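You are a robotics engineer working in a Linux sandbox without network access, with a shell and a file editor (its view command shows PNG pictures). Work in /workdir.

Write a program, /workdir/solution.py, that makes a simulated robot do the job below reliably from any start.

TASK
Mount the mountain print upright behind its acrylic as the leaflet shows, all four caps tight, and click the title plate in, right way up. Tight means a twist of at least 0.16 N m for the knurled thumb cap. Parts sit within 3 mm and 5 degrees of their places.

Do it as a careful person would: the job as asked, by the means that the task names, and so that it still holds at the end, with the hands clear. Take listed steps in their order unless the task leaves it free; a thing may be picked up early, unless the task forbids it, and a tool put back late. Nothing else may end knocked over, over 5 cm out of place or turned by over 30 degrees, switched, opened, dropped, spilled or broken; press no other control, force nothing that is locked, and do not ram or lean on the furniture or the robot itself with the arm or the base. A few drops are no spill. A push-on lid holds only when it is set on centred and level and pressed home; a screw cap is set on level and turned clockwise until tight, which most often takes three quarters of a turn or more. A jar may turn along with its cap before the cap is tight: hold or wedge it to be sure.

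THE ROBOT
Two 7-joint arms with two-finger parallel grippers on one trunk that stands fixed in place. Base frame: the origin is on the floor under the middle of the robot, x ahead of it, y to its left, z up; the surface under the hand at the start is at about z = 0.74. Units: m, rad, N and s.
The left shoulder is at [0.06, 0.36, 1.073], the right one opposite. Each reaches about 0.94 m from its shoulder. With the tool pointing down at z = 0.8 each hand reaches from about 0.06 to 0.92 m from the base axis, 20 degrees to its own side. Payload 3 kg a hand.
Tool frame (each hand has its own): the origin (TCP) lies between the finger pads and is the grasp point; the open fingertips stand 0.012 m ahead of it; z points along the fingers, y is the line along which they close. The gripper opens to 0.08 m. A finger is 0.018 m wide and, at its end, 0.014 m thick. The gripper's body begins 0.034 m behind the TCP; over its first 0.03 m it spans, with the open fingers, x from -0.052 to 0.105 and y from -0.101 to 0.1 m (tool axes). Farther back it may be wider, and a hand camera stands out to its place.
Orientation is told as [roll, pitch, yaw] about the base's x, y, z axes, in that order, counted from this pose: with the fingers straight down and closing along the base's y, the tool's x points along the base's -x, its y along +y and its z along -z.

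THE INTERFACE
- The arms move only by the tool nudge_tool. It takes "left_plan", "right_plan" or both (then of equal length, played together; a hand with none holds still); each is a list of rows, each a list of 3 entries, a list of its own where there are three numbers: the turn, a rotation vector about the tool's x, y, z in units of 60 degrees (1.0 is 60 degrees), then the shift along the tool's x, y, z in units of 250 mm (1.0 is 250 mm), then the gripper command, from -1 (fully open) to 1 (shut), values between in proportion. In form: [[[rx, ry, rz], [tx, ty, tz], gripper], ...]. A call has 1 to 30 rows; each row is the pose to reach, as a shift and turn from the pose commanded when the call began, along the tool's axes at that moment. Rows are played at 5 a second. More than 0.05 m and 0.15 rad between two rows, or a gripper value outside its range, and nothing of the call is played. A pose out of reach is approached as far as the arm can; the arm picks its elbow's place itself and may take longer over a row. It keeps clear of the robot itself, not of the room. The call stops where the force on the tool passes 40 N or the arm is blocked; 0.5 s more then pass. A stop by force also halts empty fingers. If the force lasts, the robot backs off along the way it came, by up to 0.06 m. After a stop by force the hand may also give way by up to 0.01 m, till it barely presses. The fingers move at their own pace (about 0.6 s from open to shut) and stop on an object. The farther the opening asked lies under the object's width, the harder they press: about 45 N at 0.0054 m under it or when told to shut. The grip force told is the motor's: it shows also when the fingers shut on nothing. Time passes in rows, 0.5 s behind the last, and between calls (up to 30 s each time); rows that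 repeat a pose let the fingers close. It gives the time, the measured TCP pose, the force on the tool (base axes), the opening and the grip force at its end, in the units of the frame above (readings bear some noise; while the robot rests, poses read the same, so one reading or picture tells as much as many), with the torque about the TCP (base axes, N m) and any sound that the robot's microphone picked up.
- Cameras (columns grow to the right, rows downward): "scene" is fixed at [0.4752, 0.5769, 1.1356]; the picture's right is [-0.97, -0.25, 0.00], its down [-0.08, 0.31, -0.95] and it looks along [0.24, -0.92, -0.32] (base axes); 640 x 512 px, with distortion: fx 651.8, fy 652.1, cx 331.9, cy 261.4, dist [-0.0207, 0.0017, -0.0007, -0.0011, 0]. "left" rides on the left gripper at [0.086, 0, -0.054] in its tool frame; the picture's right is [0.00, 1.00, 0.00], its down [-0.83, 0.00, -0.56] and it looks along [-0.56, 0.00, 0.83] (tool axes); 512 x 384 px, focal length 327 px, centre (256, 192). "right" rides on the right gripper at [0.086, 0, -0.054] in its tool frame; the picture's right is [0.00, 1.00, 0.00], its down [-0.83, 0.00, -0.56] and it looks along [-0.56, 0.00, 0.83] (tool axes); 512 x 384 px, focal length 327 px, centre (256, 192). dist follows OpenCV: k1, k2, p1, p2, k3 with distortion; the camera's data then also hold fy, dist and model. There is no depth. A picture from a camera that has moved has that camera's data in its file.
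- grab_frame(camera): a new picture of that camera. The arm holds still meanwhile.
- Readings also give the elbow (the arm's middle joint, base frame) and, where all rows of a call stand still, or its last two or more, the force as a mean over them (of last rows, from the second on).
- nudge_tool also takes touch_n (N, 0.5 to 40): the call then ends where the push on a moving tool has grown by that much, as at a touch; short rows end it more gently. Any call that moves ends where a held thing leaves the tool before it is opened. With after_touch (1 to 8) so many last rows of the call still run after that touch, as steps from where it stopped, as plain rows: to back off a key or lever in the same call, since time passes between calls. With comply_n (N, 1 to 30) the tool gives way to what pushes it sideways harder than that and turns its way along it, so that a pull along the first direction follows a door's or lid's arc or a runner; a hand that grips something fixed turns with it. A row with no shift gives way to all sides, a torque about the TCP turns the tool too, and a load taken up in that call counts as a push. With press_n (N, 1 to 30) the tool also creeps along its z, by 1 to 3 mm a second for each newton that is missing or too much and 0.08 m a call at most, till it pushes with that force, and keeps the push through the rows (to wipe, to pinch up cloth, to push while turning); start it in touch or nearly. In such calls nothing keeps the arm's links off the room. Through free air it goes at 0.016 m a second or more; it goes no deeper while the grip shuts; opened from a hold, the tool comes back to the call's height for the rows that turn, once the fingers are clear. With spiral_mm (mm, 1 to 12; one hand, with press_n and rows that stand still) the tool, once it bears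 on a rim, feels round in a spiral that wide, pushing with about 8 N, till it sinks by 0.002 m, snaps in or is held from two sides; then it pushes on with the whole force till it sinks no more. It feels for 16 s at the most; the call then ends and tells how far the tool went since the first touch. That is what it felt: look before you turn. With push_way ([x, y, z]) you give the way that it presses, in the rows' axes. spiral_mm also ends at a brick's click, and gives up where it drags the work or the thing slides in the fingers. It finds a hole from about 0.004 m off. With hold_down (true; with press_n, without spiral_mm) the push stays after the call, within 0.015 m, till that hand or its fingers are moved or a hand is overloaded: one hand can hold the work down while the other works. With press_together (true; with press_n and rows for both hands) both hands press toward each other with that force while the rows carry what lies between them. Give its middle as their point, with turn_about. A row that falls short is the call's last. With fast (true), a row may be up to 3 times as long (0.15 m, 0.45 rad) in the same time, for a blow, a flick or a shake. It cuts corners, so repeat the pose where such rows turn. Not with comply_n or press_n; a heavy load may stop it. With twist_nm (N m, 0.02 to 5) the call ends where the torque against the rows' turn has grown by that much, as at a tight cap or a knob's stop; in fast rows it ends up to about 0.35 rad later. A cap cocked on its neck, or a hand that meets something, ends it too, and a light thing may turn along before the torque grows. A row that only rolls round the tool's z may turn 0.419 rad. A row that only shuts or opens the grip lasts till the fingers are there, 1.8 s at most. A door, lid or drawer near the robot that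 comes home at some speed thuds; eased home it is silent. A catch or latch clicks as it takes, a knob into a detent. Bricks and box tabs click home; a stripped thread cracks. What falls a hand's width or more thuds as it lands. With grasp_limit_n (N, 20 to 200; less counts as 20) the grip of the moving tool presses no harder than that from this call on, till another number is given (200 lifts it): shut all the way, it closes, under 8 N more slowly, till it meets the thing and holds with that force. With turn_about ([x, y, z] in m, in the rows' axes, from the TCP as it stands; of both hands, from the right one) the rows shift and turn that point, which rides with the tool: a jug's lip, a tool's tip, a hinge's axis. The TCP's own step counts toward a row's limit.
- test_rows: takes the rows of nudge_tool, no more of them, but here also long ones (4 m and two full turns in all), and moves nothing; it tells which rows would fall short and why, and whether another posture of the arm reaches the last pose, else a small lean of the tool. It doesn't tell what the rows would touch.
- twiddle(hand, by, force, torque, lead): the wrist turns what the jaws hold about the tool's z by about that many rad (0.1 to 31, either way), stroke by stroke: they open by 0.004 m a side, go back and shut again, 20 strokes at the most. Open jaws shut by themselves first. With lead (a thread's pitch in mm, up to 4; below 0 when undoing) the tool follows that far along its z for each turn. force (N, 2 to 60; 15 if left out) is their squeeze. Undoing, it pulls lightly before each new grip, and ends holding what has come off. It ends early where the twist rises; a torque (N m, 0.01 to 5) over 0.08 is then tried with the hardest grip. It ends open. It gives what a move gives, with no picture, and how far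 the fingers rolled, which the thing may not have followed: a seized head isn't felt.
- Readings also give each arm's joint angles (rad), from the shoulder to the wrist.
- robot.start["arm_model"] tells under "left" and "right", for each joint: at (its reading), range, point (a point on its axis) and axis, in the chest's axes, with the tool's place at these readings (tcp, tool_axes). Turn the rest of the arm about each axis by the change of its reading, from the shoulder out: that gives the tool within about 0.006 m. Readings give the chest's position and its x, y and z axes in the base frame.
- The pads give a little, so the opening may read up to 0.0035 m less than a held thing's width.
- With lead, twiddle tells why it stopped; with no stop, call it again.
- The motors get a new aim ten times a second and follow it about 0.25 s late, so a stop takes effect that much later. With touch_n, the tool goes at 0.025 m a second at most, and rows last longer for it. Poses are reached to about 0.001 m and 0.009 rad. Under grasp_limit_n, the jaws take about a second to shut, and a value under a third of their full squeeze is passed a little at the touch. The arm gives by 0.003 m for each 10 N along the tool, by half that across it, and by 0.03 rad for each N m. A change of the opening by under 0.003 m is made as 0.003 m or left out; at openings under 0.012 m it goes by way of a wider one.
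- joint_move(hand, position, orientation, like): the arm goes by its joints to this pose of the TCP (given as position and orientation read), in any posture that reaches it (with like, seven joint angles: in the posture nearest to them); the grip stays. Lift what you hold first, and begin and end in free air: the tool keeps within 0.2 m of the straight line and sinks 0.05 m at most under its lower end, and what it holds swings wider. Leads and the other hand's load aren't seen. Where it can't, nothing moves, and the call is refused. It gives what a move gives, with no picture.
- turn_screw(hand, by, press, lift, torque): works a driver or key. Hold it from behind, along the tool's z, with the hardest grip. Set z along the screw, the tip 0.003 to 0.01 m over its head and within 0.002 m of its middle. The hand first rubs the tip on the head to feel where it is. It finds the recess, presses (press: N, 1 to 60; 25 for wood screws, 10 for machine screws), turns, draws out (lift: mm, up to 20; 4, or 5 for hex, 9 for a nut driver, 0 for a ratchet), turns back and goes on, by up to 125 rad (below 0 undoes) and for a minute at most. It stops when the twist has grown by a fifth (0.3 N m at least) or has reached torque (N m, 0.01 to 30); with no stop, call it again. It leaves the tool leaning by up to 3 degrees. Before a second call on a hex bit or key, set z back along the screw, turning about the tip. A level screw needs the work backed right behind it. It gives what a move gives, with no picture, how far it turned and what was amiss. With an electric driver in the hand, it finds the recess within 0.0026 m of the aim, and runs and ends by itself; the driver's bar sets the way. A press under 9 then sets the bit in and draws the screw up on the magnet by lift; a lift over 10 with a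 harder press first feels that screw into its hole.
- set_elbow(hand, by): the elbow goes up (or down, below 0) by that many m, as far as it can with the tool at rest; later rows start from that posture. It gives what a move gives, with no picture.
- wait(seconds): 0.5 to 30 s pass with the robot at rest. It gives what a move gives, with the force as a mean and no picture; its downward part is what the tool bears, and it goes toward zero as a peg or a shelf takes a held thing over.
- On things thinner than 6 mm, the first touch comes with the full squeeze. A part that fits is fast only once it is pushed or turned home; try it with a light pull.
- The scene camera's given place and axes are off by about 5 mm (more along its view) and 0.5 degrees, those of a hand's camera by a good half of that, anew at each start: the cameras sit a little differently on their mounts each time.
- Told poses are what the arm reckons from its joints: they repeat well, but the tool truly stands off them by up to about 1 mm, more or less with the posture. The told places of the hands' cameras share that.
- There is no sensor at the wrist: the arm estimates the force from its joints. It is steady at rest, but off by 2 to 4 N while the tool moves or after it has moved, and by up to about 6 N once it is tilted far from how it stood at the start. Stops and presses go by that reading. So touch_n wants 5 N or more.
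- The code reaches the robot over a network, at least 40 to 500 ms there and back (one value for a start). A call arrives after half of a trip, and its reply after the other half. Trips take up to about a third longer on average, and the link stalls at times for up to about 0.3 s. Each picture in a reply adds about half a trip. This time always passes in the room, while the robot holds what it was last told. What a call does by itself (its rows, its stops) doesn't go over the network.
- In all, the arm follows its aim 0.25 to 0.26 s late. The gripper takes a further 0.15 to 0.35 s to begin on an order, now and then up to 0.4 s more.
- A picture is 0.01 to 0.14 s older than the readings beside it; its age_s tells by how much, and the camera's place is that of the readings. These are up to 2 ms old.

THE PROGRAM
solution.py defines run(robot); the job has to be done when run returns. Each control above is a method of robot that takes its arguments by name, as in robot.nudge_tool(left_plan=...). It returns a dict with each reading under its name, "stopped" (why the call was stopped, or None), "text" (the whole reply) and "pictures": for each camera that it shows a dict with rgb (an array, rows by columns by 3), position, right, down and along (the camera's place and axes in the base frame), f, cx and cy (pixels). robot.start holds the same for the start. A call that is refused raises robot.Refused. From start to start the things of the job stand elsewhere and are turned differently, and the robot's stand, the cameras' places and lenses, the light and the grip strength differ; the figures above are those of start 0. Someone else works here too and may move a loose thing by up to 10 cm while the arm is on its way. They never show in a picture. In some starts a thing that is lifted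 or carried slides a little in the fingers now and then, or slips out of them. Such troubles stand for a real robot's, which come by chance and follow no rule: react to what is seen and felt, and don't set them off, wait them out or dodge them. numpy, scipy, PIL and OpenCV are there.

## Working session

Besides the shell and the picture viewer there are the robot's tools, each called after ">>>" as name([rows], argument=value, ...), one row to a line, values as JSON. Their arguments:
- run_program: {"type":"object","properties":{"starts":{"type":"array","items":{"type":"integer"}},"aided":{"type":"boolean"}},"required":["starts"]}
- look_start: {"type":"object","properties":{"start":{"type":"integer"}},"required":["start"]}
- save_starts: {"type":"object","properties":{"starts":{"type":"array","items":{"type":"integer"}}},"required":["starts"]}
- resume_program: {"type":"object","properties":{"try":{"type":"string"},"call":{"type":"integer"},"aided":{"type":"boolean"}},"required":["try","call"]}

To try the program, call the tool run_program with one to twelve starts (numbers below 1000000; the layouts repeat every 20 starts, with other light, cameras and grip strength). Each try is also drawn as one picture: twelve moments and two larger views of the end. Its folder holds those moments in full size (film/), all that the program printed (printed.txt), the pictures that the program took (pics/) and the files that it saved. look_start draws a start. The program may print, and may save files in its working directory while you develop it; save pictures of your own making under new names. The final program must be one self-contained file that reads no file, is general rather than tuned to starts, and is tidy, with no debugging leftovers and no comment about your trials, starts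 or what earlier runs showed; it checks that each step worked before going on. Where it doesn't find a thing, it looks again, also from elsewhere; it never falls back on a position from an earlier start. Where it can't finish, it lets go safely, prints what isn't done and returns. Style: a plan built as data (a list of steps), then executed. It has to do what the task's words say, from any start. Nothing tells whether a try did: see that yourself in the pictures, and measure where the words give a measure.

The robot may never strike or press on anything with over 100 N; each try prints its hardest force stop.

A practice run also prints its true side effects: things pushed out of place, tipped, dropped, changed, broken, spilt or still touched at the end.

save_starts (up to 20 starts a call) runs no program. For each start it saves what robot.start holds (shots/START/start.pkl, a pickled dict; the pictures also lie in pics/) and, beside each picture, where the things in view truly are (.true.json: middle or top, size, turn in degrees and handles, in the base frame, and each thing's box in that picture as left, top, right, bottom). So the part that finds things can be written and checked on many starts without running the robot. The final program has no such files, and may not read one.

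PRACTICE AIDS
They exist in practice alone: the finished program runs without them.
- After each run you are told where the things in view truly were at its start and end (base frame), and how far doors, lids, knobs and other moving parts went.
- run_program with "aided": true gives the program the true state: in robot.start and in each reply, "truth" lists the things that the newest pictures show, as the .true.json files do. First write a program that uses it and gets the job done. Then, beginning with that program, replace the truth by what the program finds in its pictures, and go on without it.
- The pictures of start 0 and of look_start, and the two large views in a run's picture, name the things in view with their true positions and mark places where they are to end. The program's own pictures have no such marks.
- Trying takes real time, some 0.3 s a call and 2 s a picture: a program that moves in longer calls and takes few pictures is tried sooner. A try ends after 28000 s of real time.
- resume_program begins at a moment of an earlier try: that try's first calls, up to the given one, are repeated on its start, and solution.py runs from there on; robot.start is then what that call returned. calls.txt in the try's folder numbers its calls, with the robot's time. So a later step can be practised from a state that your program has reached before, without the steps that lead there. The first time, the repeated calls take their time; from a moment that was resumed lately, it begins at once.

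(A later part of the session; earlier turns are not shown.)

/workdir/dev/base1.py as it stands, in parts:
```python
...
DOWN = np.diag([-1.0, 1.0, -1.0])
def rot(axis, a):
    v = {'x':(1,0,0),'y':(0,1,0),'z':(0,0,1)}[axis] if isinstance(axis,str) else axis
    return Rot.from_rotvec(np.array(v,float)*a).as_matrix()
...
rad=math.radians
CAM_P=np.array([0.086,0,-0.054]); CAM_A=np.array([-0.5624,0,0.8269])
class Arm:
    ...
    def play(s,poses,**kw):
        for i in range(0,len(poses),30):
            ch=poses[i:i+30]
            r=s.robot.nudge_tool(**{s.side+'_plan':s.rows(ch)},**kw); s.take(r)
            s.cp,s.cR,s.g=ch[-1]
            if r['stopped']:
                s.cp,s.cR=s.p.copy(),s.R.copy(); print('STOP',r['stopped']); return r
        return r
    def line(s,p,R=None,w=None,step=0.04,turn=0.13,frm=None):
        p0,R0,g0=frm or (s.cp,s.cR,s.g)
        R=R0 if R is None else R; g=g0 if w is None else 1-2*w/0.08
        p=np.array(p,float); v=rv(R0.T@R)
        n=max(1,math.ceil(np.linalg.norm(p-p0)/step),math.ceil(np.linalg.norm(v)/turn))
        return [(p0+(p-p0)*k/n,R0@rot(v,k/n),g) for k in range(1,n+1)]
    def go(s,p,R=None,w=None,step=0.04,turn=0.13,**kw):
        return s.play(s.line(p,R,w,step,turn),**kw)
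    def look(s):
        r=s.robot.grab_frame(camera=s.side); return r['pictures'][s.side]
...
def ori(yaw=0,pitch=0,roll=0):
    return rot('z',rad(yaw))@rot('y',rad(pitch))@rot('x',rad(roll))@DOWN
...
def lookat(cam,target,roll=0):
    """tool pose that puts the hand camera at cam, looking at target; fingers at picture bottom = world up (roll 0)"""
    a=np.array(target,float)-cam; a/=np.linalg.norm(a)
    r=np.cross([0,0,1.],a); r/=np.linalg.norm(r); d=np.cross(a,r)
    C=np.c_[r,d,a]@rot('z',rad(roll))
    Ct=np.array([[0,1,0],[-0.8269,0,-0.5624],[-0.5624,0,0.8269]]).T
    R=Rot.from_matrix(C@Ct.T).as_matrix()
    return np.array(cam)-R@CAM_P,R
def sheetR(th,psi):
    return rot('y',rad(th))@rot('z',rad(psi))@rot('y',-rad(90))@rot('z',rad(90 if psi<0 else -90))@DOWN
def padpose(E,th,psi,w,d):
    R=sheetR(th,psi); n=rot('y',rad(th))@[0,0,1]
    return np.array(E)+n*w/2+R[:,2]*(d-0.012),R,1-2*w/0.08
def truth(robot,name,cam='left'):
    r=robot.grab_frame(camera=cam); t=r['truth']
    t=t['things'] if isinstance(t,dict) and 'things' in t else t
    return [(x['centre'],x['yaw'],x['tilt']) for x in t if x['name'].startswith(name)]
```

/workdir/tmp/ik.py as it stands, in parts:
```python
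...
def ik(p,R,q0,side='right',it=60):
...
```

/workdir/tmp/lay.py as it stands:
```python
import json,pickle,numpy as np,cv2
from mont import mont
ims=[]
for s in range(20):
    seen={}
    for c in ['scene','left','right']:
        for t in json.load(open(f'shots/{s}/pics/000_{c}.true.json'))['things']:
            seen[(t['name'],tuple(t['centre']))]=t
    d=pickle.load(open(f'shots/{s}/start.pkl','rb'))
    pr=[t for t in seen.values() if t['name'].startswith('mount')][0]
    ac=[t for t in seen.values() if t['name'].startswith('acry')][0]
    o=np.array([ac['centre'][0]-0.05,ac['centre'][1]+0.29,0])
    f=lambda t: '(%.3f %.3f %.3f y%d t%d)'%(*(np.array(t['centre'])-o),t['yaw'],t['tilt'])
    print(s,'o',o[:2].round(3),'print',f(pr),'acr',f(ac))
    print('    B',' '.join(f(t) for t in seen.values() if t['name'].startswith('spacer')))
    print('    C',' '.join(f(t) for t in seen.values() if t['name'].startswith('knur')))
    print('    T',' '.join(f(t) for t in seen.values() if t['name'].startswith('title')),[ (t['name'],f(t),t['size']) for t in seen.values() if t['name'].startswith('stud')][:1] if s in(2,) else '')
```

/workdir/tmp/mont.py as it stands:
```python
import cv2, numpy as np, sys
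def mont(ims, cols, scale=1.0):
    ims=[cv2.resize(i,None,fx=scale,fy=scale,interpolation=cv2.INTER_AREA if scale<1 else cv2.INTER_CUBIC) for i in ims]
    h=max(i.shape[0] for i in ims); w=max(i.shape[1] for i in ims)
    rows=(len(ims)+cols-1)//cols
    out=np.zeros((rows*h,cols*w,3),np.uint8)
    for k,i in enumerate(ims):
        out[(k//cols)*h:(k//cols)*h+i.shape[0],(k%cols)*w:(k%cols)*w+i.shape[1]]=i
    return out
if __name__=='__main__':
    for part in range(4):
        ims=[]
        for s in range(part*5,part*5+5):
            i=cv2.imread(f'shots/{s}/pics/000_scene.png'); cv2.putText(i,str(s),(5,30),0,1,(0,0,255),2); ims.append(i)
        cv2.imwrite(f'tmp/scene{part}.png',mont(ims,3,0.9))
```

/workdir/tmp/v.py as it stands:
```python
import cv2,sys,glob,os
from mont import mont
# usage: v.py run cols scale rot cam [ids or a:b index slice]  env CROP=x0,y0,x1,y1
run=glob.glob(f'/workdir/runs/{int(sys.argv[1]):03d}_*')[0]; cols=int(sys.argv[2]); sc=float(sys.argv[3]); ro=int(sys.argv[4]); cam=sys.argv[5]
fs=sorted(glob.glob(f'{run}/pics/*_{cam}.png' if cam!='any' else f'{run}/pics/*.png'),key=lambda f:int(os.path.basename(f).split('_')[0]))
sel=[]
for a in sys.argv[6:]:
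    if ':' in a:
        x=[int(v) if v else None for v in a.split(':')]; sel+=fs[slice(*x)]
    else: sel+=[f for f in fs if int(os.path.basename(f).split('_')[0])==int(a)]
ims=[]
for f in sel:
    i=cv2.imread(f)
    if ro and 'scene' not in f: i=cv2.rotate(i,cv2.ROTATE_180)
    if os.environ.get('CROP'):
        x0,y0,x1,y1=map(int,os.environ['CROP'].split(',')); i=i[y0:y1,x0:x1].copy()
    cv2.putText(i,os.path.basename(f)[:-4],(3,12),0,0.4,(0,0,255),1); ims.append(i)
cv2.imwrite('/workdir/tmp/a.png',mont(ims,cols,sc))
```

```bash
cd /workdir && cat > dev/e4.py <<'E'
def run(robot):
    L=Arm(robot,'left'); A=Arm(robot,'right')
    o=np.array([0.655,-0.327,0])
    p,R=lookat(np.array([0.70,0.29,0.87]),[0.66,-0.037,0.81])
    L.go(p+[0,0,0.1],R,turn=0.1); L.go(p,R)
    psi=-25
    def rep(tag):
        t=truth(robot,'mount'); print(tag,t); return np.array(t[0][0])
    # drag test
    R=ori(0,-10)
    A.go(o+[0.05,0.29,0.85],R,w=0.0); A.go(o+[0.05,0.29,0.795],R)
    A.go(o+[0.05,0.29,0.785],R,step=0.001,touch_n=5); print(A.p,A.f)
    rep('touched')
    A.go(A.cp+[-0.01,0,0],step=0.002); rep('dragged -10'); print(A.f)
    A.go(A.cp+[0,0,0.05])
    def reset(c):
        R=ori(0,-10)
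        A.go(A.cp+[-0.02,0,0.06],w=0.08)
        A.go([c[0]+0.095,c[1],0.85],R,turn=0.08); A.go([c[0]+0.095,c[1],0.775],R,step=0.02)
        A.go(o+[0.134,0.29,0.775],R,step=0.005); A.go(A.cp+[0.005,0,0.07])
    for th,d,n,fwd in [(50,0.012,2,0),(50,0.012,16,0),(44,0.007,8,0),(47,0.016,8,0)]:
        c=rep('start th %d d %.3f rows %d'%(th,d,n))
        E0=np.array([c[0]-0.075,c[1],0.774])
        p,R,g=padpose(E0+[-0.02,0,0.08],th,psi,0.08,d)
        A.go(p,R,w=0.08,turn=0.08)
        A.go(padpose(E0+[-0.02,0,0.0],th,psi,0.08,d)[0],step=0.01)
        A.go(padpose(E0+[-0.002,0,0.0],th,psi,0.08,d)[0],step=0.005)
        rep(' under')
        for k in range(3):
            A.go(A.cp+[0,0,0.008],step=0.008/n+1e-6); c=rep(' up 8')
        robot.wait(seconds=5); c=rep(' waited')
        A.go(A.cp+[-0.015,0,-0.015],step=0.005); c=rep(' down')
        reset(c)
E
cat dev/base1.py dev/e4.py > solution.py
```

```text
(no output)
```

>>> run_program(starts=[7], aided=true)

```text
start 7: the program ran to its end; ended at 146 s after 89 calls; force stops 1, the hardest at 40 N; side effects: none; picture: runs/007_start7/film.png
truly, at the start (base frame, m): spacer barrel middle [0.656, -0.179, 0.759], turned -76.0 degrees; spacer barrel middle [0.492, -0.099, 0.759], turned 5.0 degrees; spacer barrel middle [0.538, -0.193, 0.759], turned -39.0 degrees; spacer barrel middle [0.518, 0.084, 0.759], turned -45.0 degrees; mountain print middle [0.705, -0.037, 0.775], turned -90.0 degrees; acrylic cover middle [0.705, -0.617, 0.775], turned -90.0 degrees; knurled thumb cap middle [0.545, -0.527, 0.755], turned -90.0 degrees; knurled thumb cap middle [0.537, -0.6, 0.755], turned -179.0 degrees; knurled thumb cap middle [0.545, -0.647, 0.755], turned -90.0 degrees; knurled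 thumb cap middle [0.545, -0.707, 0.755], turned -90.0 degrees; title plate middle [0.52, -0.327, 0.759], turned -90.0 degrees; studded oak panel middle [0.675, -0.327, 0.775], turned -90.0 degrees; standoff job board middle [0.655, -0.327, 0.757], turned -90.0 degrees
truly, at the end (base frame, m): spacer barrel middle [0.656, -0.179, 0.759], turned -76.0 degrees; spacer barrel middle [0.492, -0.099, 0.759], turned 5.0 degrees; spacer barrel middle [0.538, -0.193, 0.759], turned -39.0 degrees; spacer barrel middle [0.518, 0.084, 0.759], turned -45.0 degrees; mountain print middle [0.704, -0.037, 0.775], turned -90.0 degrees; acrylic cover middle [0.705, -0.617, 0.775], turned -90.0 degrees; knurled thumb cap middle [0.545, -0.527, 0.755], turned -90.0 degrees; knurled thumb cap middle [0.537, -0.6, 0.755], turned -179.0 degrees; knurled thumb cap middle [0.545, -0.647, 0.755], turned -90.0 degrees; knurled thumb cap middle [0.545, -0.707, 0.755], turned -90.0 degrees; title plate middle [0.52, -0.327, 0.759], turned -90.0 degrees; leaflet middle [0.937, -0.254, 0.873], turned -89.0 degrees; studded oak panel middle [0.675, -0.327, 0.775], turned -90.0 degrees; standoff job board middle [0.655, -0.327, 0.757], turned -90.0 degrees
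STOP stopped in row 9 (right hand): the force on the tool changed by as much as was asked; the commanded pose now lies on the row's line, as far along as the tool got
[ 0.7051 -0.037   0.7906] [-0.1 -0.5  1.1]
touched [([0.705, -0.037, 0.775], -90.0, 0)]
dragged -10 [([0.705, -0.037, 0.775], -90.0, 0)]
[ 0.  -0.2  0.6]
start th 50 d 0.012 rows 2 [([0.705, -0.037, 0.775], -90.0, 0)]
 under [([0.705, -0.037, 0.775], -90.0, 0)]
 up 8 [([0.705, -0.037, 0.777], -90.0, 2)]
 up 8 [([0.706, -0.037, 0.78], -90.0, 6)]
 up 8 [([0.71, -0.037, 0.78], -90.0, 7)]
 waited [([0.711, -0.037, 0.78], -90.0, 7)]
 down [([0.711, -0.037, 0.775], -90.0, 0)]
start th 50 d 0.012 rows 16 [([0.704, -0.037, 0.775], -90.0, 0)]
 under [([0.704, -0.037, 0.775], -90.0, 0)]
 up 8 [([0.704, -0.036, 0.777], -90.0, 2)]
 up 8 [([0.706, -0.036, 0.779], -90.0, 6)]
 up 8 [([0.711, -0.036, 0.775], -90.0, 0)]
 waited [([0.711, -0.036, 0.775], -90.0, 0)]
 down [([0.711, -0.036, 0.775], -90.0, 0)]
start th 44 d 0.007 rows 8 [([0.704, -0.037, 0.775], -90.0, 0)]
 under [([0.704, -0.037, 0.775], -90.0, 0)]
 up 8 [([0.709, -0.037, 0.775], -90.0, 0)]
 up 8 [([0.709, -0.037, 0.775], -90.0, 0)]
 up 8 [([0.709, -0.037, 0.775], -90.0, 0)]
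 waited [([0.709, -0.037, 0.775], -90.0, 0)]
 down [([0.709, -0.037, 0.775], -90.0, 0)]
start th 47 d 0.016 rows 8 [([0.704, -0.037, 0.775], -90.0, 0)]
STOP stopped in row 8 (right hand): the force on the tool passed its limit at 40 N (the readings are from after the stop); the commanded pose is now the measured one
 under [([0.704, -0.037, 0.775], -90.0, 0)]
 up 8 [([0.705, -0.037, 0.777], -90.0, 3)]
 up 8 [([0.706, -0.037, 0.78], -90.0, 6)]
 up 8 [([0.707, -0.037, 0.782], -90.0, 9)]
 waited [([0.707, -0.037, 0.782], -90.0, 9)]
 down [([0.709, -0.037, 0.775], -90.0, 0)]
```

```bash
cd /workdir && cat > dev/e5.py <<'E'
def run(robot):
    L=Arm(robot,'left'); A=Arm(robot,'right')
    o=np.array([0.655,-0.327,0])
    p,R=lookat(np.array([0.70,0.29,0.87]),[0.66,-0.037,0.81])
    L.go(p+[0,0,0.1],R,turn=0.1); L.go(p,R)
    psi=-25
    def rep(tag):
        t=truth(robot,'mount'); print(tag,t,A.f,round(A.width,4)); return np.array(t[0][0])
    R=ori(0,-10)
    A.go(o+[0.05,0.29,0.85],R,w=0.0); A.go(o+[0.05,0.29,0.795],R)
    A.go(o+[0.05,0.29,0.787],R,step=0.001)
    rep('touched')
    A.go(A.cp+[0.01,0,0],step=0.002); rep('dragged +10')
    A.go(A.cp+[0.0,0,-0.003],step=0.002); rep('deeper')
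    A.go(A.cp+[-0.01,0,0],step=0.002); c=rep('dragged -10')
    A.go(A.cp+[0,0,0.05])
    # narrow jaws, steep
    th,d,w=62,0.012,0.034
    E0=np.array([c[0]-0.075,c[1],0.774])
    p,R,g=padpose(E0+[-0.03,0,0.08],th,psi,w,d)
    A.go(p,R,w=w,turn=0.08)
    A.go(padpose(E0+[-0.03,0,0.005],th,psi,w,d)[0],step=0.01); rep('before')
    A.go(padpose(E0+[-0.012,0,0.002],th,psi,w,d)[0],step=0.005); rep('near')
E
cat dev/base1.py dev/e5.py > solution.py
```

```text
(no output)
```

>>> run_program(starts=[7], aided=true)

```text
start 7: the program ran to its end; ended at 27 s after 18 calls; force stops 0; side effects: none; picture: runs/008_start7/film.png
truly, at the start (base frame, m): spacer barrel middle [0.656, -0.179, 0.759], turned -76.0 degrees; spacer barrel middle [0.492, -0.099, 0.759], turned 5.0 degrees; spacer barrel middle [0.538, -0.193, 0.759], turned -39.0 degrees; spacer barrel middle [0.518, 0.084, 0.759], turned -45.0 degrees; mountain print middle [0.705, -0.037, 0.775], turned -90.0 degrees; acrylic cover middle [0.705, -0.617, 0.775], turned -90.0 degrees; knurled thumb cap middle [0.545, -0.527, 0.755], turned -90.0 degrees; knurled thumb cap middle [0.537, -0.6, 0.755], turned -179.0 degrees; knurled thumb cap middle [0.545, -0.647, 0.755], turned -90.0 degrees; knurled thumb cap middle [0.545, -0.707, 0.755], turned -90.0 degrees; title plate middle [0.52, -0.327, 0.759], turned -90.0 degrees; studded oak panel middle [0.675, -0.327, 0.775], turned -90.0 degrees; standoff job board middle [0.655, -0.327, 0.757], turned -90.0 degrees
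truly, at the end (base frame, m): spacer barrel middle [0.656, -0.179, 0.759], turned -76.0 degrees; spacer barrel middle [0.492, -0.099, 0.759], turned 5.0 degrees; spacer barrel middle [0.538, -0.193, 0.759], turned -39.0 degrees; spacer barrel middle [0.518, 0.084, 0.759], turned -45.0 degrees; mountain print middle [0.706, -0.037, 0.775], turned -90.0 degrees; acrylic cover middle [0.705, -0.617, 0.775], turned -90.0 degrees; knurled thumb cap middle [0.545, -0.527, 0.755], turned -90.0 degrees; knurled thumb cap middle [0.537, -0.6, 0.755], turned -179.0 degrees; knurled thumb cap middle [0.545, -0.647, 0.755], turned -90.0 degrees; knurled thumb cap middle [0.545, -0.707, 0.755], turned -90.0 degrees; title plate middle [0.52, -0.327, 0.759], turned -90.0 degrees; standoff job board middle [0.655, -0.327, 0.757], turned -90.0 degrees; studded oak panel middle [0.675, -0.327, 0.775], turned -90.0 degrees; leaflet middle [0.937, -0.254, 0.873], turned -89.0 degrees
touched [([0.705, -0.037, 0.775], -90.0, 0)] [ 0.6 -1.4  7.1] 0.0
dragged +10 [([0.715, -0.036, 0.775], -90.0, 0)] [-3.3 -0.3  7.3] 0.0
deeper [([0.715, -0.036, 0.775], -90.0, 0)] [-4.3 -0.8 11.6] 0.0
dragged -10 [([0.707, -0.036, 0.775], -90.0, 0)] [ 2.9 -1.8 10.9] 0.0
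before [([0.706, -0.037, 0.775], -90.0, 0)] [-1.3  0.1  1.6] 0.034
near [([0.706, -0.037, 0.775], -90.0, 0)] [-1.6 -1.1  1.1] 0.034
```

```bash
cd /workdir && cat > dev/e6.py <<'E'
def run(robot):
    L=Arm(robot,'left'); A=Arm(robot,'right')
    o=np.array([0.655,-0.327,0])
    p,R=lookat(np.array([0.70,0.29,0.87]),[0.66,-0.037,0.81])
    L.go(p+[0,0,0.1],R,turn=0.1); L.go(p,R)
    psi=-25
    def rep(tag):
        t=truth(robot,'mount'); print(tag,t,A.f,round(A.width,4),A.r['right_grasp_force'],A.p-A.cp); return np.array(t[0][0])
    th0,d=62,0.013
    deff=d*math.cos(rad(psi))+0.0085*abs(math.sin(rad(psi)))
    wm=lambda m:(0.003+deff*math.sin(rad(m)))/math.cos(rad(m))
    E0=o+[-0.025,0.29,0.774]
    p,R,g=padpose(E0,th0,psi,wm(th0),d)
    A.go(p+[-0.03,0,0.08],R,w=wm(th0)+0.012,turn=0.08)
    A.go(p+[-0.03,0,0.0],step=0.01,touch_n=10); rep('before')
    A.go(p,step=0.005,touch_n=10); rep('in')
    A.play([(A.cp,A.cR,1.0)]*3,grasp_limit_n=20); rep('shut')
    piv=o+[0.09,0.29,0.774]
    E=lambda a: piv+0.115*np.array([-math.cos(rad(a)),0,math.sin(rad(a))])
    def pose(s):
        a=36*s; th=th0+(36-th0)*s
        return padpose(E(a),th,psi,wm(th-a),d)[:2]+(1.0,)
    for k in range(5):
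        A.play([pose(s) for s in np.linspace(k/5,(k+1)/5,7)[1:]]); rep('s%d'%k)
    A.play([(A.cp,A.cR,1.0)]*3,grasp_limit_n=200); rep('hard')
    A.go(A.cp+[0,0,0.05],step=0.005); rep('lifted')
    A.go(A.cp,sheetR(26,psi),turn=0.03); rep('26')
    A.go(o+[-0.01,0,0.9],step=0.015); rep('carried'); print(A.q)
E
cat dev/base1.py dev/e6.py > solution.py
```

```text
(no output)
```

>>> run_program(starts=[7], aided=true)

```text
start 7: the program ran to its end; ended at 42 s after 27 calls; force stops 0; side effects: standoff print is still touched; picture: runs/009_start7/film.png
truly, at the start (base frame, m): spacer barrel middle [0.656, -0.179, 0.759], turned -76.0 degrees; spacer barrel middle [0.492, -0.099, 0.759], turned 5.0 degrees; spacer barrel middle [0.538, -0.193, 0.759], turned -39.0 degrees; spacer barrel middle [0.518, 0.084, 0.759], turned -45.0 degrees; mountain print middle [0.705, -0.037, 0.775], turned -90.0 degrees; acrylic cover middle [0.705, -0.617, 0.775], turned -90.0 degrees; knurled thumb cap middle [0.545, -0.527, 0.755], turned -90.0 degrees; knurled thumb cap middle [0.537, -0.6, 0.755], turned -179.0 degrees; knurled thumb cap middle [0.545, -0.647, 0.755], turned -90.0 degrees; knurled thumb cap middle [0.545, -0.707, 0.755], turned -90.0 degrees; title plate middle [0.52, -0.327, 0.759], turned -90.0 degrees; studded oak panel middle [0.675, -0.327, 0.775], turned -90.0 degrees; standoff job board middle [0.655, -0.327, 0.757], turned -90.0 degrees
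truly, at the end (base frame, m): spacer barrel middle [0.656, -0.179, 0.759], turned -76.0 degrees; spacer barrel middle [0.492, -0.099, 0.759], turned 5.0 degrees; spacer barrel middle [0.538, -0.193, 0.759], turned -39.0 degrees; spacer barrel middle [0.518, 0.084, 0.759], turned -45.0 degrees; mountain print middle [0.713, -0.326, 0.866], turned -90.0 degrees; acrylic cover middle [0.705, -0.617, 0.775], turned -90.0 degrees; knurled thumb cap middle [0.545, -0.527, 0.755], turned -90.0 degrees; knurled thumb cap middle [0.537, -0.6, 0.755], turned -179.0 degrees; knurled thumb cap middle [0.545, -0.647, 0.755], turned -90.0 degrees; knurled thumb cap middle [0.545, -0.707, 0.755], turned -90.0 degrees; title plate middle [0.52, -0.327, 0.759], turned -90.0 degrees; studded oak panel middle [0.675, -0.327, 0.775], turned -90.0 degrees; standoff job board middle [0.655, -0.327, 0.757], turned -90.0 degrees; leaflet middle [0.937, -0.254, 0.873], turned -89.0 degrees
before [([0.705, -0.037, 0.775], -90.0, 0)] [-1.8 -1.3  1. ] 0.047 0.1 [ 0.0001 -0.0005 -0.0001]
in [([0.705, -0.037, 0.775], -90.0, 0)] [-1.2 -1.5  1.4] 0.047 0.0 [ 0.0002 -0.0005 -0.0006]
shut [([0.706, -0.036, 0.777], -90.0, 2)] [-1.1 -1.6  5.4] 0.0329 17.1 [0.0008 0.0001 0.0021]
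s0 [([0.709, -0.036, 0.78], -90.0, 7)] [-1.2 -1.2  3.7] 0.0186 17.5 [0.0005 0.0001 0.001 ]
s1 [([0.71, -0.036, 0.785], -90.0, 14)] [ 0.7 -1.8  2.5] 0.0127 18.1 [ 0.0001 -0.0001  0.0002]
s2 [([0.711, -0.036, 0.789], -90.0, 22)] [-1.  -1.2  2.6] 0.0084 17.2 [ 0.0004 -0.0004  0.    ]
s3 [([0.714, -0.036, 0.793], -90.0, 29)] [-0.2 -1.3  1.8] 0.005 17.9 [ 0.0009 -0.0002  0.0005]
s4 [([0.716, -0.036, 0.797], -90.0, 36)] [-0.5 -1.3  0.5] 0.0028 16.5 [ 0.0006 -0.0007 -0.0006]
hard [([0.716, -0.036, 0.797], -90.0, 36)] [-0.2 -1.4  0.8] 0.0027 30.8 [ 0.0008 -0.0008 -0.0006]
lifted [([0.715, -0.036, 0.847], -90.0, 36)] [-0.3 -1.6  0.7] 0.0027 31.6 [ 0.0001 -0.0008 -0.0002]
26 [([0.723, -0.036, 0.858], -90.0, 26)] [ 0.8 -2.   0.7] 0.0027 30.6 [ 0.0003 -0.001   0.    ]
carried [([0.713, -0.326, 0.866], -90.0, 26)] [-1.3 -1.4  0.4] 0.0027 31.0 [-0.0004 -0.0009  0.    ]
[ 0.021  0.305  0.148  2.33  -2.253  0.815  0.909]
```

```bash
cd /workdir && CROP=60,40,420,300 python3 tmp/v.py 9 3 1.7 1 left 2:6:1 9:10 12:13
```

```text
(no output)
```

View /workdir/tmp/a.png

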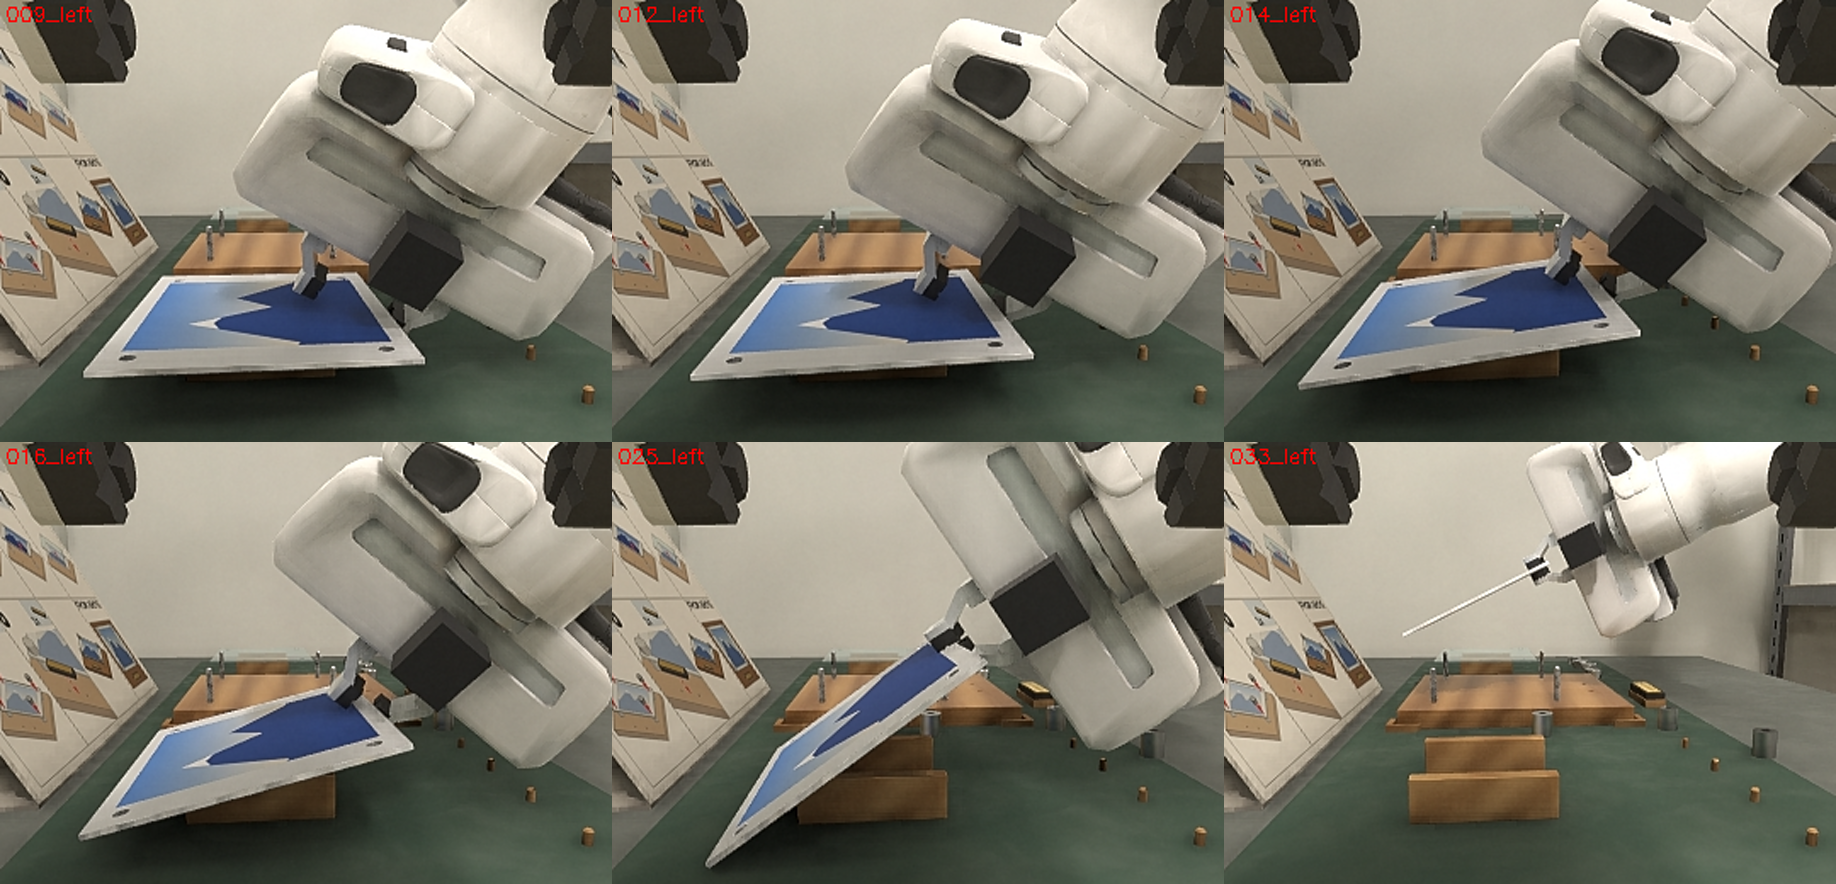

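```bash
cd /workdir
cat > dev/c1.py <<'E'
def tw(yaw,pitch=0,roll=0):
    return rot('y',rad(pitch))@rot('x',rad(roll))@rot('z',rad(yaw))@DOWN
def run(robot):
    L=Arm(robot,'left'); A=Arm(robot,'right')
    t=robot.start['truth']; t=t['things'] if isinstance(t,dict) else t
    ac=[x for x in t if x['name'].startswith('acry')][0]['centre']
    o=np.array([ac[0]-0.05,ac[1]+0.29,0])
    L.go([0.28,0.25,1.08],ori(30),step=0.03)
    def shot(t,d,R,w=None):
        p=o+np.array(t)-R@(CAM_P+CAM_A*d)
        rows=A.line(p,R,w,0.035,0.12); A.play(rows+rows[-1:]); A.look()
        e=np.linalg.norm(A.p-p)
        if e>0.003: print('short',t,d,e)
    rows=A.line([0.58,-0.36,1.13],tw(0,12),step=0.03); A.play(rows); A.look()
    # survey
    for t in [(-0.1,0.36),(0.05,0.33),(0.03,0.12),(-0.12,0.12),(-0.12,-0.1),(-0.08,-0.3)]:
        shot([*t,0.76],0.3,tw(0,8 if t[0]<0 else 0))
    # calibration
    shot([0.0,0,0.767],0.30,tw(0,10))
    shot([-0.02,0,0.767],0.22,tw(-80,0,0))
    shot([0.0,0,0.767],0.27,tw(-60,0,-20))
    shot([-0.02,0,0.767],0.20,tw(0,0))
    shot([-0.02,0,0.767],0.22,tw(80,0,0))
    shot([0.0,0,0.767],0.28,tw(165,-25,0))
    shot([-0.02,0,0.767],0.27,tw(90,-10,20))
    A.go([0.45,-0.55,1.05],tw(0),step=0.035)
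    for cam in [(0.62,-0.08,1.0),(0.68,0.0,0.95)]:
        p,R=lookat(np.array(cam),o+[0.03,0,0.79])
        rows=L.line(p,R,None,0.035,0.12); L.play(rows+rows[-1:]); L.look()
        e=np.linalg.norm(L.p-p)
        if e>0.003: print('Lshort',cam,e)
E
cat dev/base1.py dev/c1.py > solution.py
```

```text
(no output)
```

>>> run_program(starts=[0,4,8,10,13,16,17,18], aided=true)

```text
start 0: the program ran to its end; ended at 54 s after 34 calls; force stops 0; side effects: none; picture: runs/010_start0/film.png
truly, at the start (base frame, m): spacer barrel middle [0.741, -0.169, 0.759], turned -26.0 degrees; spacer barrel middle [0.663, -0.078, 0.759], turned 93.0 degrees; spacer barrel middle [0.709, 0.099, 0.759], turned -94.0 degrees; spacer barrel middle [0.77, 0.069, 0.759], turned 142.0 degrees; mountain print middle [0.805, -0.037, 0.775], turned -90.0 degrees; acrylic cover middle [0.805, -0.617, 0.775], turned -90.0 degrees; knurled thumb cap middle [0.645, -0.527, 0.755], turned -90.0 degrees; knurled thumb cap middle [0.629, -0.576, 0.755], turned 91.0 degrees; knurled thumb cap middle [0.645, -0.647, 0.755], turned -90.0 degrees; knurled thumb cap middle [0.645, -0.707, 0.755], turned -90.0 degrees; title plate middle [0.604, -0.377, 0.752], turned 1.0 degrees
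truly, at the end (base frame, m): spacer barrel middle [0.741, -0.169, 0.759], turned -26.0 degrees; spacer barrel middle [0.663, -0.078, 0.759], turned 93.0 degrees; spacer barrel middle [0.709, 0.099, 0.759], turned -94.0 degrees; spacer barrel middle [0.77, 0.069, 0.759], turned 142.0 degrees; mountain print middle [0.805, -0.037, 0.775], turned -90.0 degrees; acrylic cover middle [0.805, -0.617, 0.775], turned -90.0 degrees; knurled thumb cap middle [0.645, -0.527, 0.755], turned -90.0 degrees; knurled thumb cap middle [0.629, -0.576, 0.755], turned 91.0 degrees; knurled thumb cap middle [0.645, -0.647, 0.755], turned -90.0 degrees; knurled thumb cap middle [0.645, -0.707, 0.755], turned -90.0 degrees; title plate middle [0.604, -0.377, 0.752], turned 1.0 degrees; studded oak panel middle [0.775, -0.327, 0.775], turned -90.0 degrees; standoff job board middle [0.755, -0.327, 0.757], turned -90.0 degrees; leaflet middle [1.049, -0.297, 0.873], turned -92.0 degrees
STOP stopped in row 13 (right hand): the arm was blocked (upper arm on something outside); the commanded pose is now the measured one
short [-0.02, 0, 0.767] 0.27 0.006259156312703363
STOP stopped in row 2 (right hand): the arm was blocked; the commanded pose is now the measured one

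start 4: the program ran to its end; ended at 55 s after 34 calls; force stops 0; side effects: none; picture: runs/010_start4/film.png
truly, at the start (base frame, m): spacer barrel middle [0.702, -0.143, 0.759], turned 127.0 degrees; spacer barrel middle [0.665, 0.036, 0.759], turned -95.0 degrees; spacer barrel middle [0.565, 0.127, 0.748], turned 0.0 degrees; spacer barrel middle [0.631, -0.002, 0.759], turned -145.0 degrees; mountain print middle [0.755, -0.037, 0.775], turned -90.0 degrees; acrylic cover middle [0.755, -0.617, 0.775], turned -90.0 degrees; knurled thumb cap middle [0.577, -0.526, 0.755], turned 152.0 degrees; knurled thumb cap middle [0.595, -0.587, 0.755], turned -90.0 degrees; knurled thumb cap middle [0.595, -0.647, 0.755], turned -90.0 degrees; knurled thumb cap middle [0.595, -0.707, 0.755], turned -90.0 degrees; title plate middle [0.57, -0.327, 0.759], turned -90.0 degrees
truly, at the end (base frame, m): spacer barrel middle [0.702, -0.143, 0.759], turned 127.0 degrees; spacer barrel middle [0.665, 0.036, 0.759], turned -95.0 degrees; spacer barrel middle [0.565, 0.127, 0.748], turned 0.0 degrees; spacer barrel middle [0.631, -0.002, 0.759], turned -145.0 degrees; mountain print middle [0.755, -0.037, 0.775], turned -90.0 degrees; acrylic cover middle [0.755, -0.617, 0.775], turned -90.0 degrees; knurled thumb cap middle [0.577, -0.526, 0.755], turned 152.0 degrees; knurled thumb cap middle [0.595, -0.587, 0.755], turned -90.0 degrees; knurled thumb cap middle [0.595, -0.647, 0.755], turned -90.0 degrees; knurled thumb cap middle [0.595, -0.707, 0.755], turned -90.0 degrees; title plate middle [0.57, -0.327, 0.759], turned -90.0 degrees; studded oak panel middle [0.725, -0.327, 0.775], turned -90.0 degrees; standoff job board middle [0.705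, -0.327, 0.757], turned -90.0 degrees; leaflet middle [1.0, -0.384, 0.873], turned -87.0 degrees

start 8: the program ran to its end; ended at 47 s after 34 calls; force stops 0; side effects: none; picture: runs/010_start8/film.png
truly, at the start (base frame, m): spacer barrel middle [0.465, -0.179, 0.748], turned -81.0 degrees; spacer barrel middle [0.603, -0.263, 0.759], turned 32.0 degrees; spacer barrel middle [0.476, 0.007, 0.75], turned -135.0 degrees; spacer barrel middle [0.589, -0.172, 0.759], turned -125.0 degrees; mountain print middle [0.705, -0.137, 0.775], turned -90.0 degrees; acrylic cover middle [0.705, -0.717, 0.775], turned -90.0 degrees; knurled thumb cap middle [0.545, -0.627, 0.755], turned -90.0 degrees; knurled thumb cap middle [0.548, -0.668, 0.755], turned 99.0 degrees; knurled thumb cap middle [0.545, -0.747, 0.755], turned -90.0 degrees; knurled thumb cap middle [0.531, -0.804, 0.755], turned -79.0 degrees; title plate middle [0.52, -0.427, 0.759], turned -90.0 degrees; studded oak panel middle [0.675, -0.427, 0.775], turned -90.0 degrees; standoff job board middle [0.655, -0.427, 0.757], turned -90.0 degrees
truly, at the end (base frame, m): spacer barrel middle [0.465, -0.179, 0.748], turned -81.0 degrees; spacer barrel middle [0.603, -0.263, 0.759], turned 32.0 degrees; spacer barrel middle [0.476, 0.007, 0.75], turned -135.0 degrees; spacer barrel middle [0.589, -0.172, 0.759], turned -125.0 degrees; mountain print middle [0.705, -0.137, 0.775], turned -90.0 degrees; acrylic cover middle [0.705, -0.717, 0.775], turned -90.0 degrees; knurled thumb cap middle [0.545, -0.627, 0.755], turned -90.0 degrees; knurled thumb cap middle [0.548, -0.668, 0.755], turned 99.0 degrees; knurled thumb cap middle [0.545, -0.747, 0.755], turned -90.0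 degrees; knurled thumb cap middle [0.531, -0.804, 0.755], turned -79.0 degrees; title plate middle [0.52, -0.427, 0.759], turned -90.0 degrees; leaflet middle [0.945, -0.295, 0.873], turned -92.0 degrees; studded oak panel middle [0.675, -0.427, 0.775], turned -90.0 degrees; standoff job board middle [0.655, -0.427, 0.757], turned -90.0 degrees

start 10: the program ran to its end; ended at 60 s after 34 calls; force stops 0; side effects: none; picture: runs/010_start10/film.png
truly, at the start (base frame, m): spacer barrel middle [0.496, -0.008, 0.759], turned 82.0 degrees; spacer barrel middle [0.618, -0.239, 0.759], turned 105.0 degrees; spacer barrel middle [0.614, 0.076, 0.748], turned 8.0 degrees; spacer barrel middle [0.492, -0.471, 0.759], turned 41.0 degrees; mountain print middle [0.705, -0.087, 0.775], turned -90.0 degrees; acrylic cover middle [0.705, -0.667, 0.775], turned -90.0 degrees; knurled thumb cap middle [0.545, -0.577, 0.755], turned -90.0 degrees; knurled thumb cap middle [0.545, -0.637, 0.755], turned -90.0 degrees; knurled thumb cap middle [0.533, -0.689, 0.755], turned 0.0 degrees; knurled thumb cap middle [0.545, -0.757, 0.755], turned -90.0 degrees; title plate middle [0.543, -0.367, 0.756], turned 88.0 degrees
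truly, at the end (base frame, m): spacer barrel middle [0.496, -0.008, 0.759], turned 82.0 degrees; spacer barrel middle [0.618, -0.239, 0.759], turned 105.0 degrees; spacer barrel middle [0.614, 0.076, 0.748], turned 8.0 degrees; spacer barrel middle [0.492, -0.471, 0.759], turned 41.0 degrees; mountain print middle [0.705, -0.087, 0.775], turned -90.0 degrees; acrylic cover middle [0.705, -0.667, 0.775], turned -90.0 degrees; knurled thumb cap middle [0.545, -0.577, 0.755], turned -90.0 degrees; knurled thumb cap middle [0.545, -0.637, 0.755], turned -90.0 degrees; knurled thumb cap middle [0.533, -0.689, 0.755], turned 0.0 degrees; knurled thumb cap middle [0.545, -0.757, 0.755], turned -90.0 degrees; title plate middle [0.543, -0.367, 0.756], turned 88.0 degrees; studded oak panel middle [0.675, -0.377, 0.775], turned -90.0 degrees; standoff job board middle [0.655, -0.377, 0.757], turned -90.0 degrees; leaflet middle [0.945, -0.346, 0.873], turned -88.0 degrees

start 13: the program ran to its end; ended at 53 s after 34 calls; force stops 0; side effects: none; picture: runs/010_start13/film.png
truly, at the start (base frame, m): spacer barrel middle [0.491, -0.178, 0.759], turned -109.0 degrees; spacer barrel middle [0.608, -0.143, 0.759], turned 175.0 degrees; spacer barrel middle [0.598, -0.186, 0.759], turned 54.0 degrees; spacer barrel middle [0.707, -0.18, 0.759], turned -5.0 degrees; mountain print middle [0.705, -0.037, 0.775], turned -90.0 degrees; acrylic cover middle [0.705, -0.617, 0.775], turned -90.0 degrees; knurled thumb cap middle [0.539, -0.511, 0.755], turned 11.0 degrees; knurled thumb cap middle [0.545, -0.587, 0.755], turned -90.0 degrees; knurled thumb cap middle [0.526, -0.656, 0.755], turned -41.0 degrees; knurled thumb cap middle [0.545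, -0.707, 0.755], turned -90.0 degrees; title plate middle [0.512, -0.425, 0.757], turned -151.0 degrees; studded oak panel middle [0.675, -0.327, 0.775], turned -90.0 degrees; standoff job board middle [0.655, -0.327, 0.757], turned -90.0 degrees
truly, at the end (base frame, m): spacer barrel middle [0.491, -0.178, 0.759], turned -109.0 degrees; spacer barrel middle [0.608, -0.143, 0.759], turned 175.0 degrees; spacer barrel middle [0.598, -0.186, 0.759], turned 54.0 degrees; spacer barrel middle [0.707, -0.18, 0.759], turned -5.0 degrees; mountain print middle [0.705, -0.037, 0.775], turned -90.0 degrees; acrylic cover middle [0.705, -0.617, 0.775], turned -90.0 degrees; knurled thumb cap middle [0.539, -0.511, 0.755], turned 11.0 degrees; knurled thumb cap middle [0.545, -0.587, 0.755], turned -90.0 degrees; knurled thumb cap middle [0.526, -0.656, 0.755], turned -41.0 degrees; knurled thumb cap middle [0.545, -0.707, 0.755], turned -90.0 degrees; title plate middle [0.512, -0.425, 0.757], turned -151.0 degrees; studded oak panel middle [0.675, -0.327, 0.775], turned -90.0 degrees; standoff job board middle [0.655, -0.327, 0.757], turned -90.0 degrees; leaflet middle [0.959, -0.297, 0.873], turned -91.0 degrees

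start 16: the program ran to its end; ended at 57 s after 34 calls; force stops 0; side effects: none; picture: runs/010_start16/film.png
truly, at the start (base frame, m): spacer barrel middle [0.647, -0.104, 0.759], turned 43.0 degrees; spacer barrel middle [0.54, 0.116, 0.75], turned -129.0 degrees; spacer barrel middle [0.638, 0.115, 0.75], turned -52.0 degrees; spacer barrel middle [0.853, -0.063, 0.759], turned -149.0 degrees; mountain print middle [0.755, -0.037, 0.775], turned -90.0 degrees; acrylic cover middle [0.755, -0.617, 0.775], turned -90.0 degrees; knurled thumb cap middle [0.595, -0.527, 0.755], turned -90.0 degrees; knurled thumb cap middle [0.595, -0.587, 0.755], turned -90.0 degrees; knurled thumb cap middle [0.577, -0.658, 0.755], turned -102.0 degrees; knurled thumb cap middle [0.595, -0.707, 0.755], turned -90.0 degrees; title plate middle [0.557, -0.396, 0.753], turned -149.0 degrees; standoff job board middle [0.705, -0.327, 0.757], turned -90.0 degrees; studded oak panel middle [0.725, -0.327, 0.775], turned -90.0 degrees
truly, at the end (base frame, m): spacer barrel middle [0.647, -0.104, 0.759], turned 43.0 degrees; spacer barrel middle [0.54, 0.116, 0.75], turned -129.0 degrees; spacer barrel middle [0.638, 0.115, 0.75], turned -52.0 degrees; spacer barrel middle [0.853, -0.063, 0.759], turned -149.0 degrees; mountain print middle [0.755, -0.037, 0.775], turned -90.0 degrees; acrylic cover middle [0.755, -0.617, 0.775], turned -90.0 degrees; knurled thumb cap middle [0.595, -0.527, 0.755], turned -90.0 degrees; knurled thumb cap middle [0.595, -0.587, 0.755], turned -90.0 degrees; knurled thumb cap middle [0.577, -0.658, 0.755], turned -102.0 degrees; knurled thumb cap middle [0.595, -0.707, 0.755], turned -90.0 degrees; title plate middle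 [0.557, -0.396, 0.753], turned -149.0 degrees; studded oak panel middle [0.725, -0.327, 0.775], turned -90.0 degrees; standoff job board middle [0.705, -0.327, 0.757], turned -90.0 degrees; leaflet middle [0.998, -0.234, 0.873], turned -93.0 degrees

start 17: the program ran to its end; ended at 60 s after 34 calls; force stops 0; side effects: none; picture: runs/010_start17/film.png
truly, at the start (base frame, m): spacer barrel middle [0.62, 0.119, 0.748], turned -1.0 degrees; spacer barrel middle [0.648, 0.068, 0.759], turned 166.0 degrees; spacer barrel middle [0.829, -0.187, 0.759], turned -3.0 degrees; spacer barrel middle [0.566, 0.036, 0.759], turned 57.0 degrees; mountain print middle [0.755, -0.037, 0.775], turned -90.0 degrees; acrylic cover middle [0.755, -0.617, 0.775], turned -90.0 degrees; knurled thumb cap middle [0.595, -0.527, 0.755], turned -90.0 degrees; knurled thumb cap middle [0.58, -0.574, 0.755], turned -138.0 degrees; knurled thumb cap middle [0.595, -0.647, 0.755], turned -90.0 degrees; knurled thumb cap middle [0.595, -0.707, 0.755], turned -90.0 degrees; title plate middle [0.554, -0.401, 0.757], turned 89.0 degrees; standoff job board middle [0.705, -0.327, 0.757], turned -90.0 degrees
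truly, at the end (base frame, m): spacer barrel middle [0.62, 0.119, 0.748], turned -1.0 degrees; spacer barrel middle [0.648, 0.068, 0.759], turned 166.0 degrees; spacer barrel middle [0.829, -0.187, 0.759], turned -3.0 degrees; spacer barrel middle [0.566, 0.036, 0.759], turned 57.0 degrees; mountain print middle [0.755, -0.037, 0.775], turned -90.0 degrees; acrylic cover middle [0.755, -0.617, 0.775], turned -90.0 degrees; knurled thumb cap middle [0.595, -0.527, 0.755], turned -90.0 degrees; knurled thumb cap middle [0.58, -0.574, 0.755], turned -138.0 degrees; knurled thumb cap middle [0.595, -0.647, 0.755], turned -90.0 degrees; knurled thumb cap middle [0.595, -0.707, 0.755], turned -90.0 degrees; title plate middle [0.554, -0.401, 0.757], turned 89.0 degrees; studded oak panel middle [0.725, -0.327, 0.775], turned -90.0 degrees; standoff job board middle [0.705, -0.327, 0.757], turned -90.0 degrees; leaflet middle [1.003, -0.281, 0.873], turned -88.0 degrees

start 18: the program ran to its end; ended at 53 s after 34 calls; force stops 0; side effects: none; picture: runs/010_start18/film.png
truly, at the start (base frame, m): spacer barrel middle [0.85, -0.046, 0.759], turned -153.0 degrees; spacer barrel middle [0.526, -0.096, 0.75], turned -97.0 degrees; spacer barrel middle [0.543, 0.053, 0.759], turned -131.0 degrees; spacer barrel middle [0.825, -0.156, 0.759], turned -141.0 degrees; mountain print middle [0.755, -0.037, 0.775], turned -90.0 degrees; acrylic cover middle [0.755, -0.617, 0.775], turned -90.0 degrees; knurled thumb cap middle [0.595, -0.527, 0.755], turned -90.0 degrees; knurled thumb cap middle [0.595, -0.587, 0.755], turned -90.0 degrees; knurled thumb cap middle [0.595, -0.647, 0.755], turned -90.0 degrees; knurled thumb cap middle [0.595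, -0.707, 0.755], turned -90.0 degrees; title plate middle [0.559, -0.386, 0.753], turned -177.0 degrees; standoff job board middle [0.705, -0.327, 0.757], turned -90.0 degrees; studded oak panel middle [0.725, -0.327, 0.775], turned -90.0 degrees
truly, at the end (base frame, m): spacer barrel middle [0.85, -0.046, 0.759], turned -153.0 degrees; spacer barrel middle [0.526, -0.096, 0.75], turned -97.0 degrees; spacer barrel middle [0.543, 0.053, 0.759], turned -131.0 degrees; spacer barrel middle [0.825, -0.156, 0.759], turned -141.0 degrees; mountain print middle [0.755, -0.037, 0.775], turned -90.0 degrees; acrylic cover middle [0.755, -0.617, 0.775], turned -90.0 degrees; knurled thumb cap middle [0.595, -0.527, 0.755], turned -90.0 degrees; knurled thumb cap middle [0.595, -0.587, 0.755], turned -90.0 degrees; knurled thumb cap middle [0.595, -0.647, 0.755], turned -90.0 degrees; knurled thumb cap middle [0.595, -0.707, 0.755], turned -90.0 degrees; title plate middle [0.559, -0.386, 0.753], turned -177.0 degrees; studded oak panel middle [0.725, -0.327, 0.775], turned -90.0 degrees; standoff job board middle [0.705, -0.327, 0.757], turned -90.0 degrees; leaflet middle [0.999, -0.282, 0.873], turned -90.0 degrees
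```

```bash
cd /workdir && sed -i 's#run=glob.glob(f./workdir/runs/{int(sys.argv\[1\]):03d}_\*.)\[0\]#rs=sys.argv[1].split("_"); run=glob.glob(f"/workdir/runs/{int(rs[0]):03d}_"+("start"+rs[1] if len(rs)>1 else "*"))[0]#' tmp/v.py && python3 tmp/v.py 10_10 5 0.75 1 any 3:
```

```text
(no output)
```

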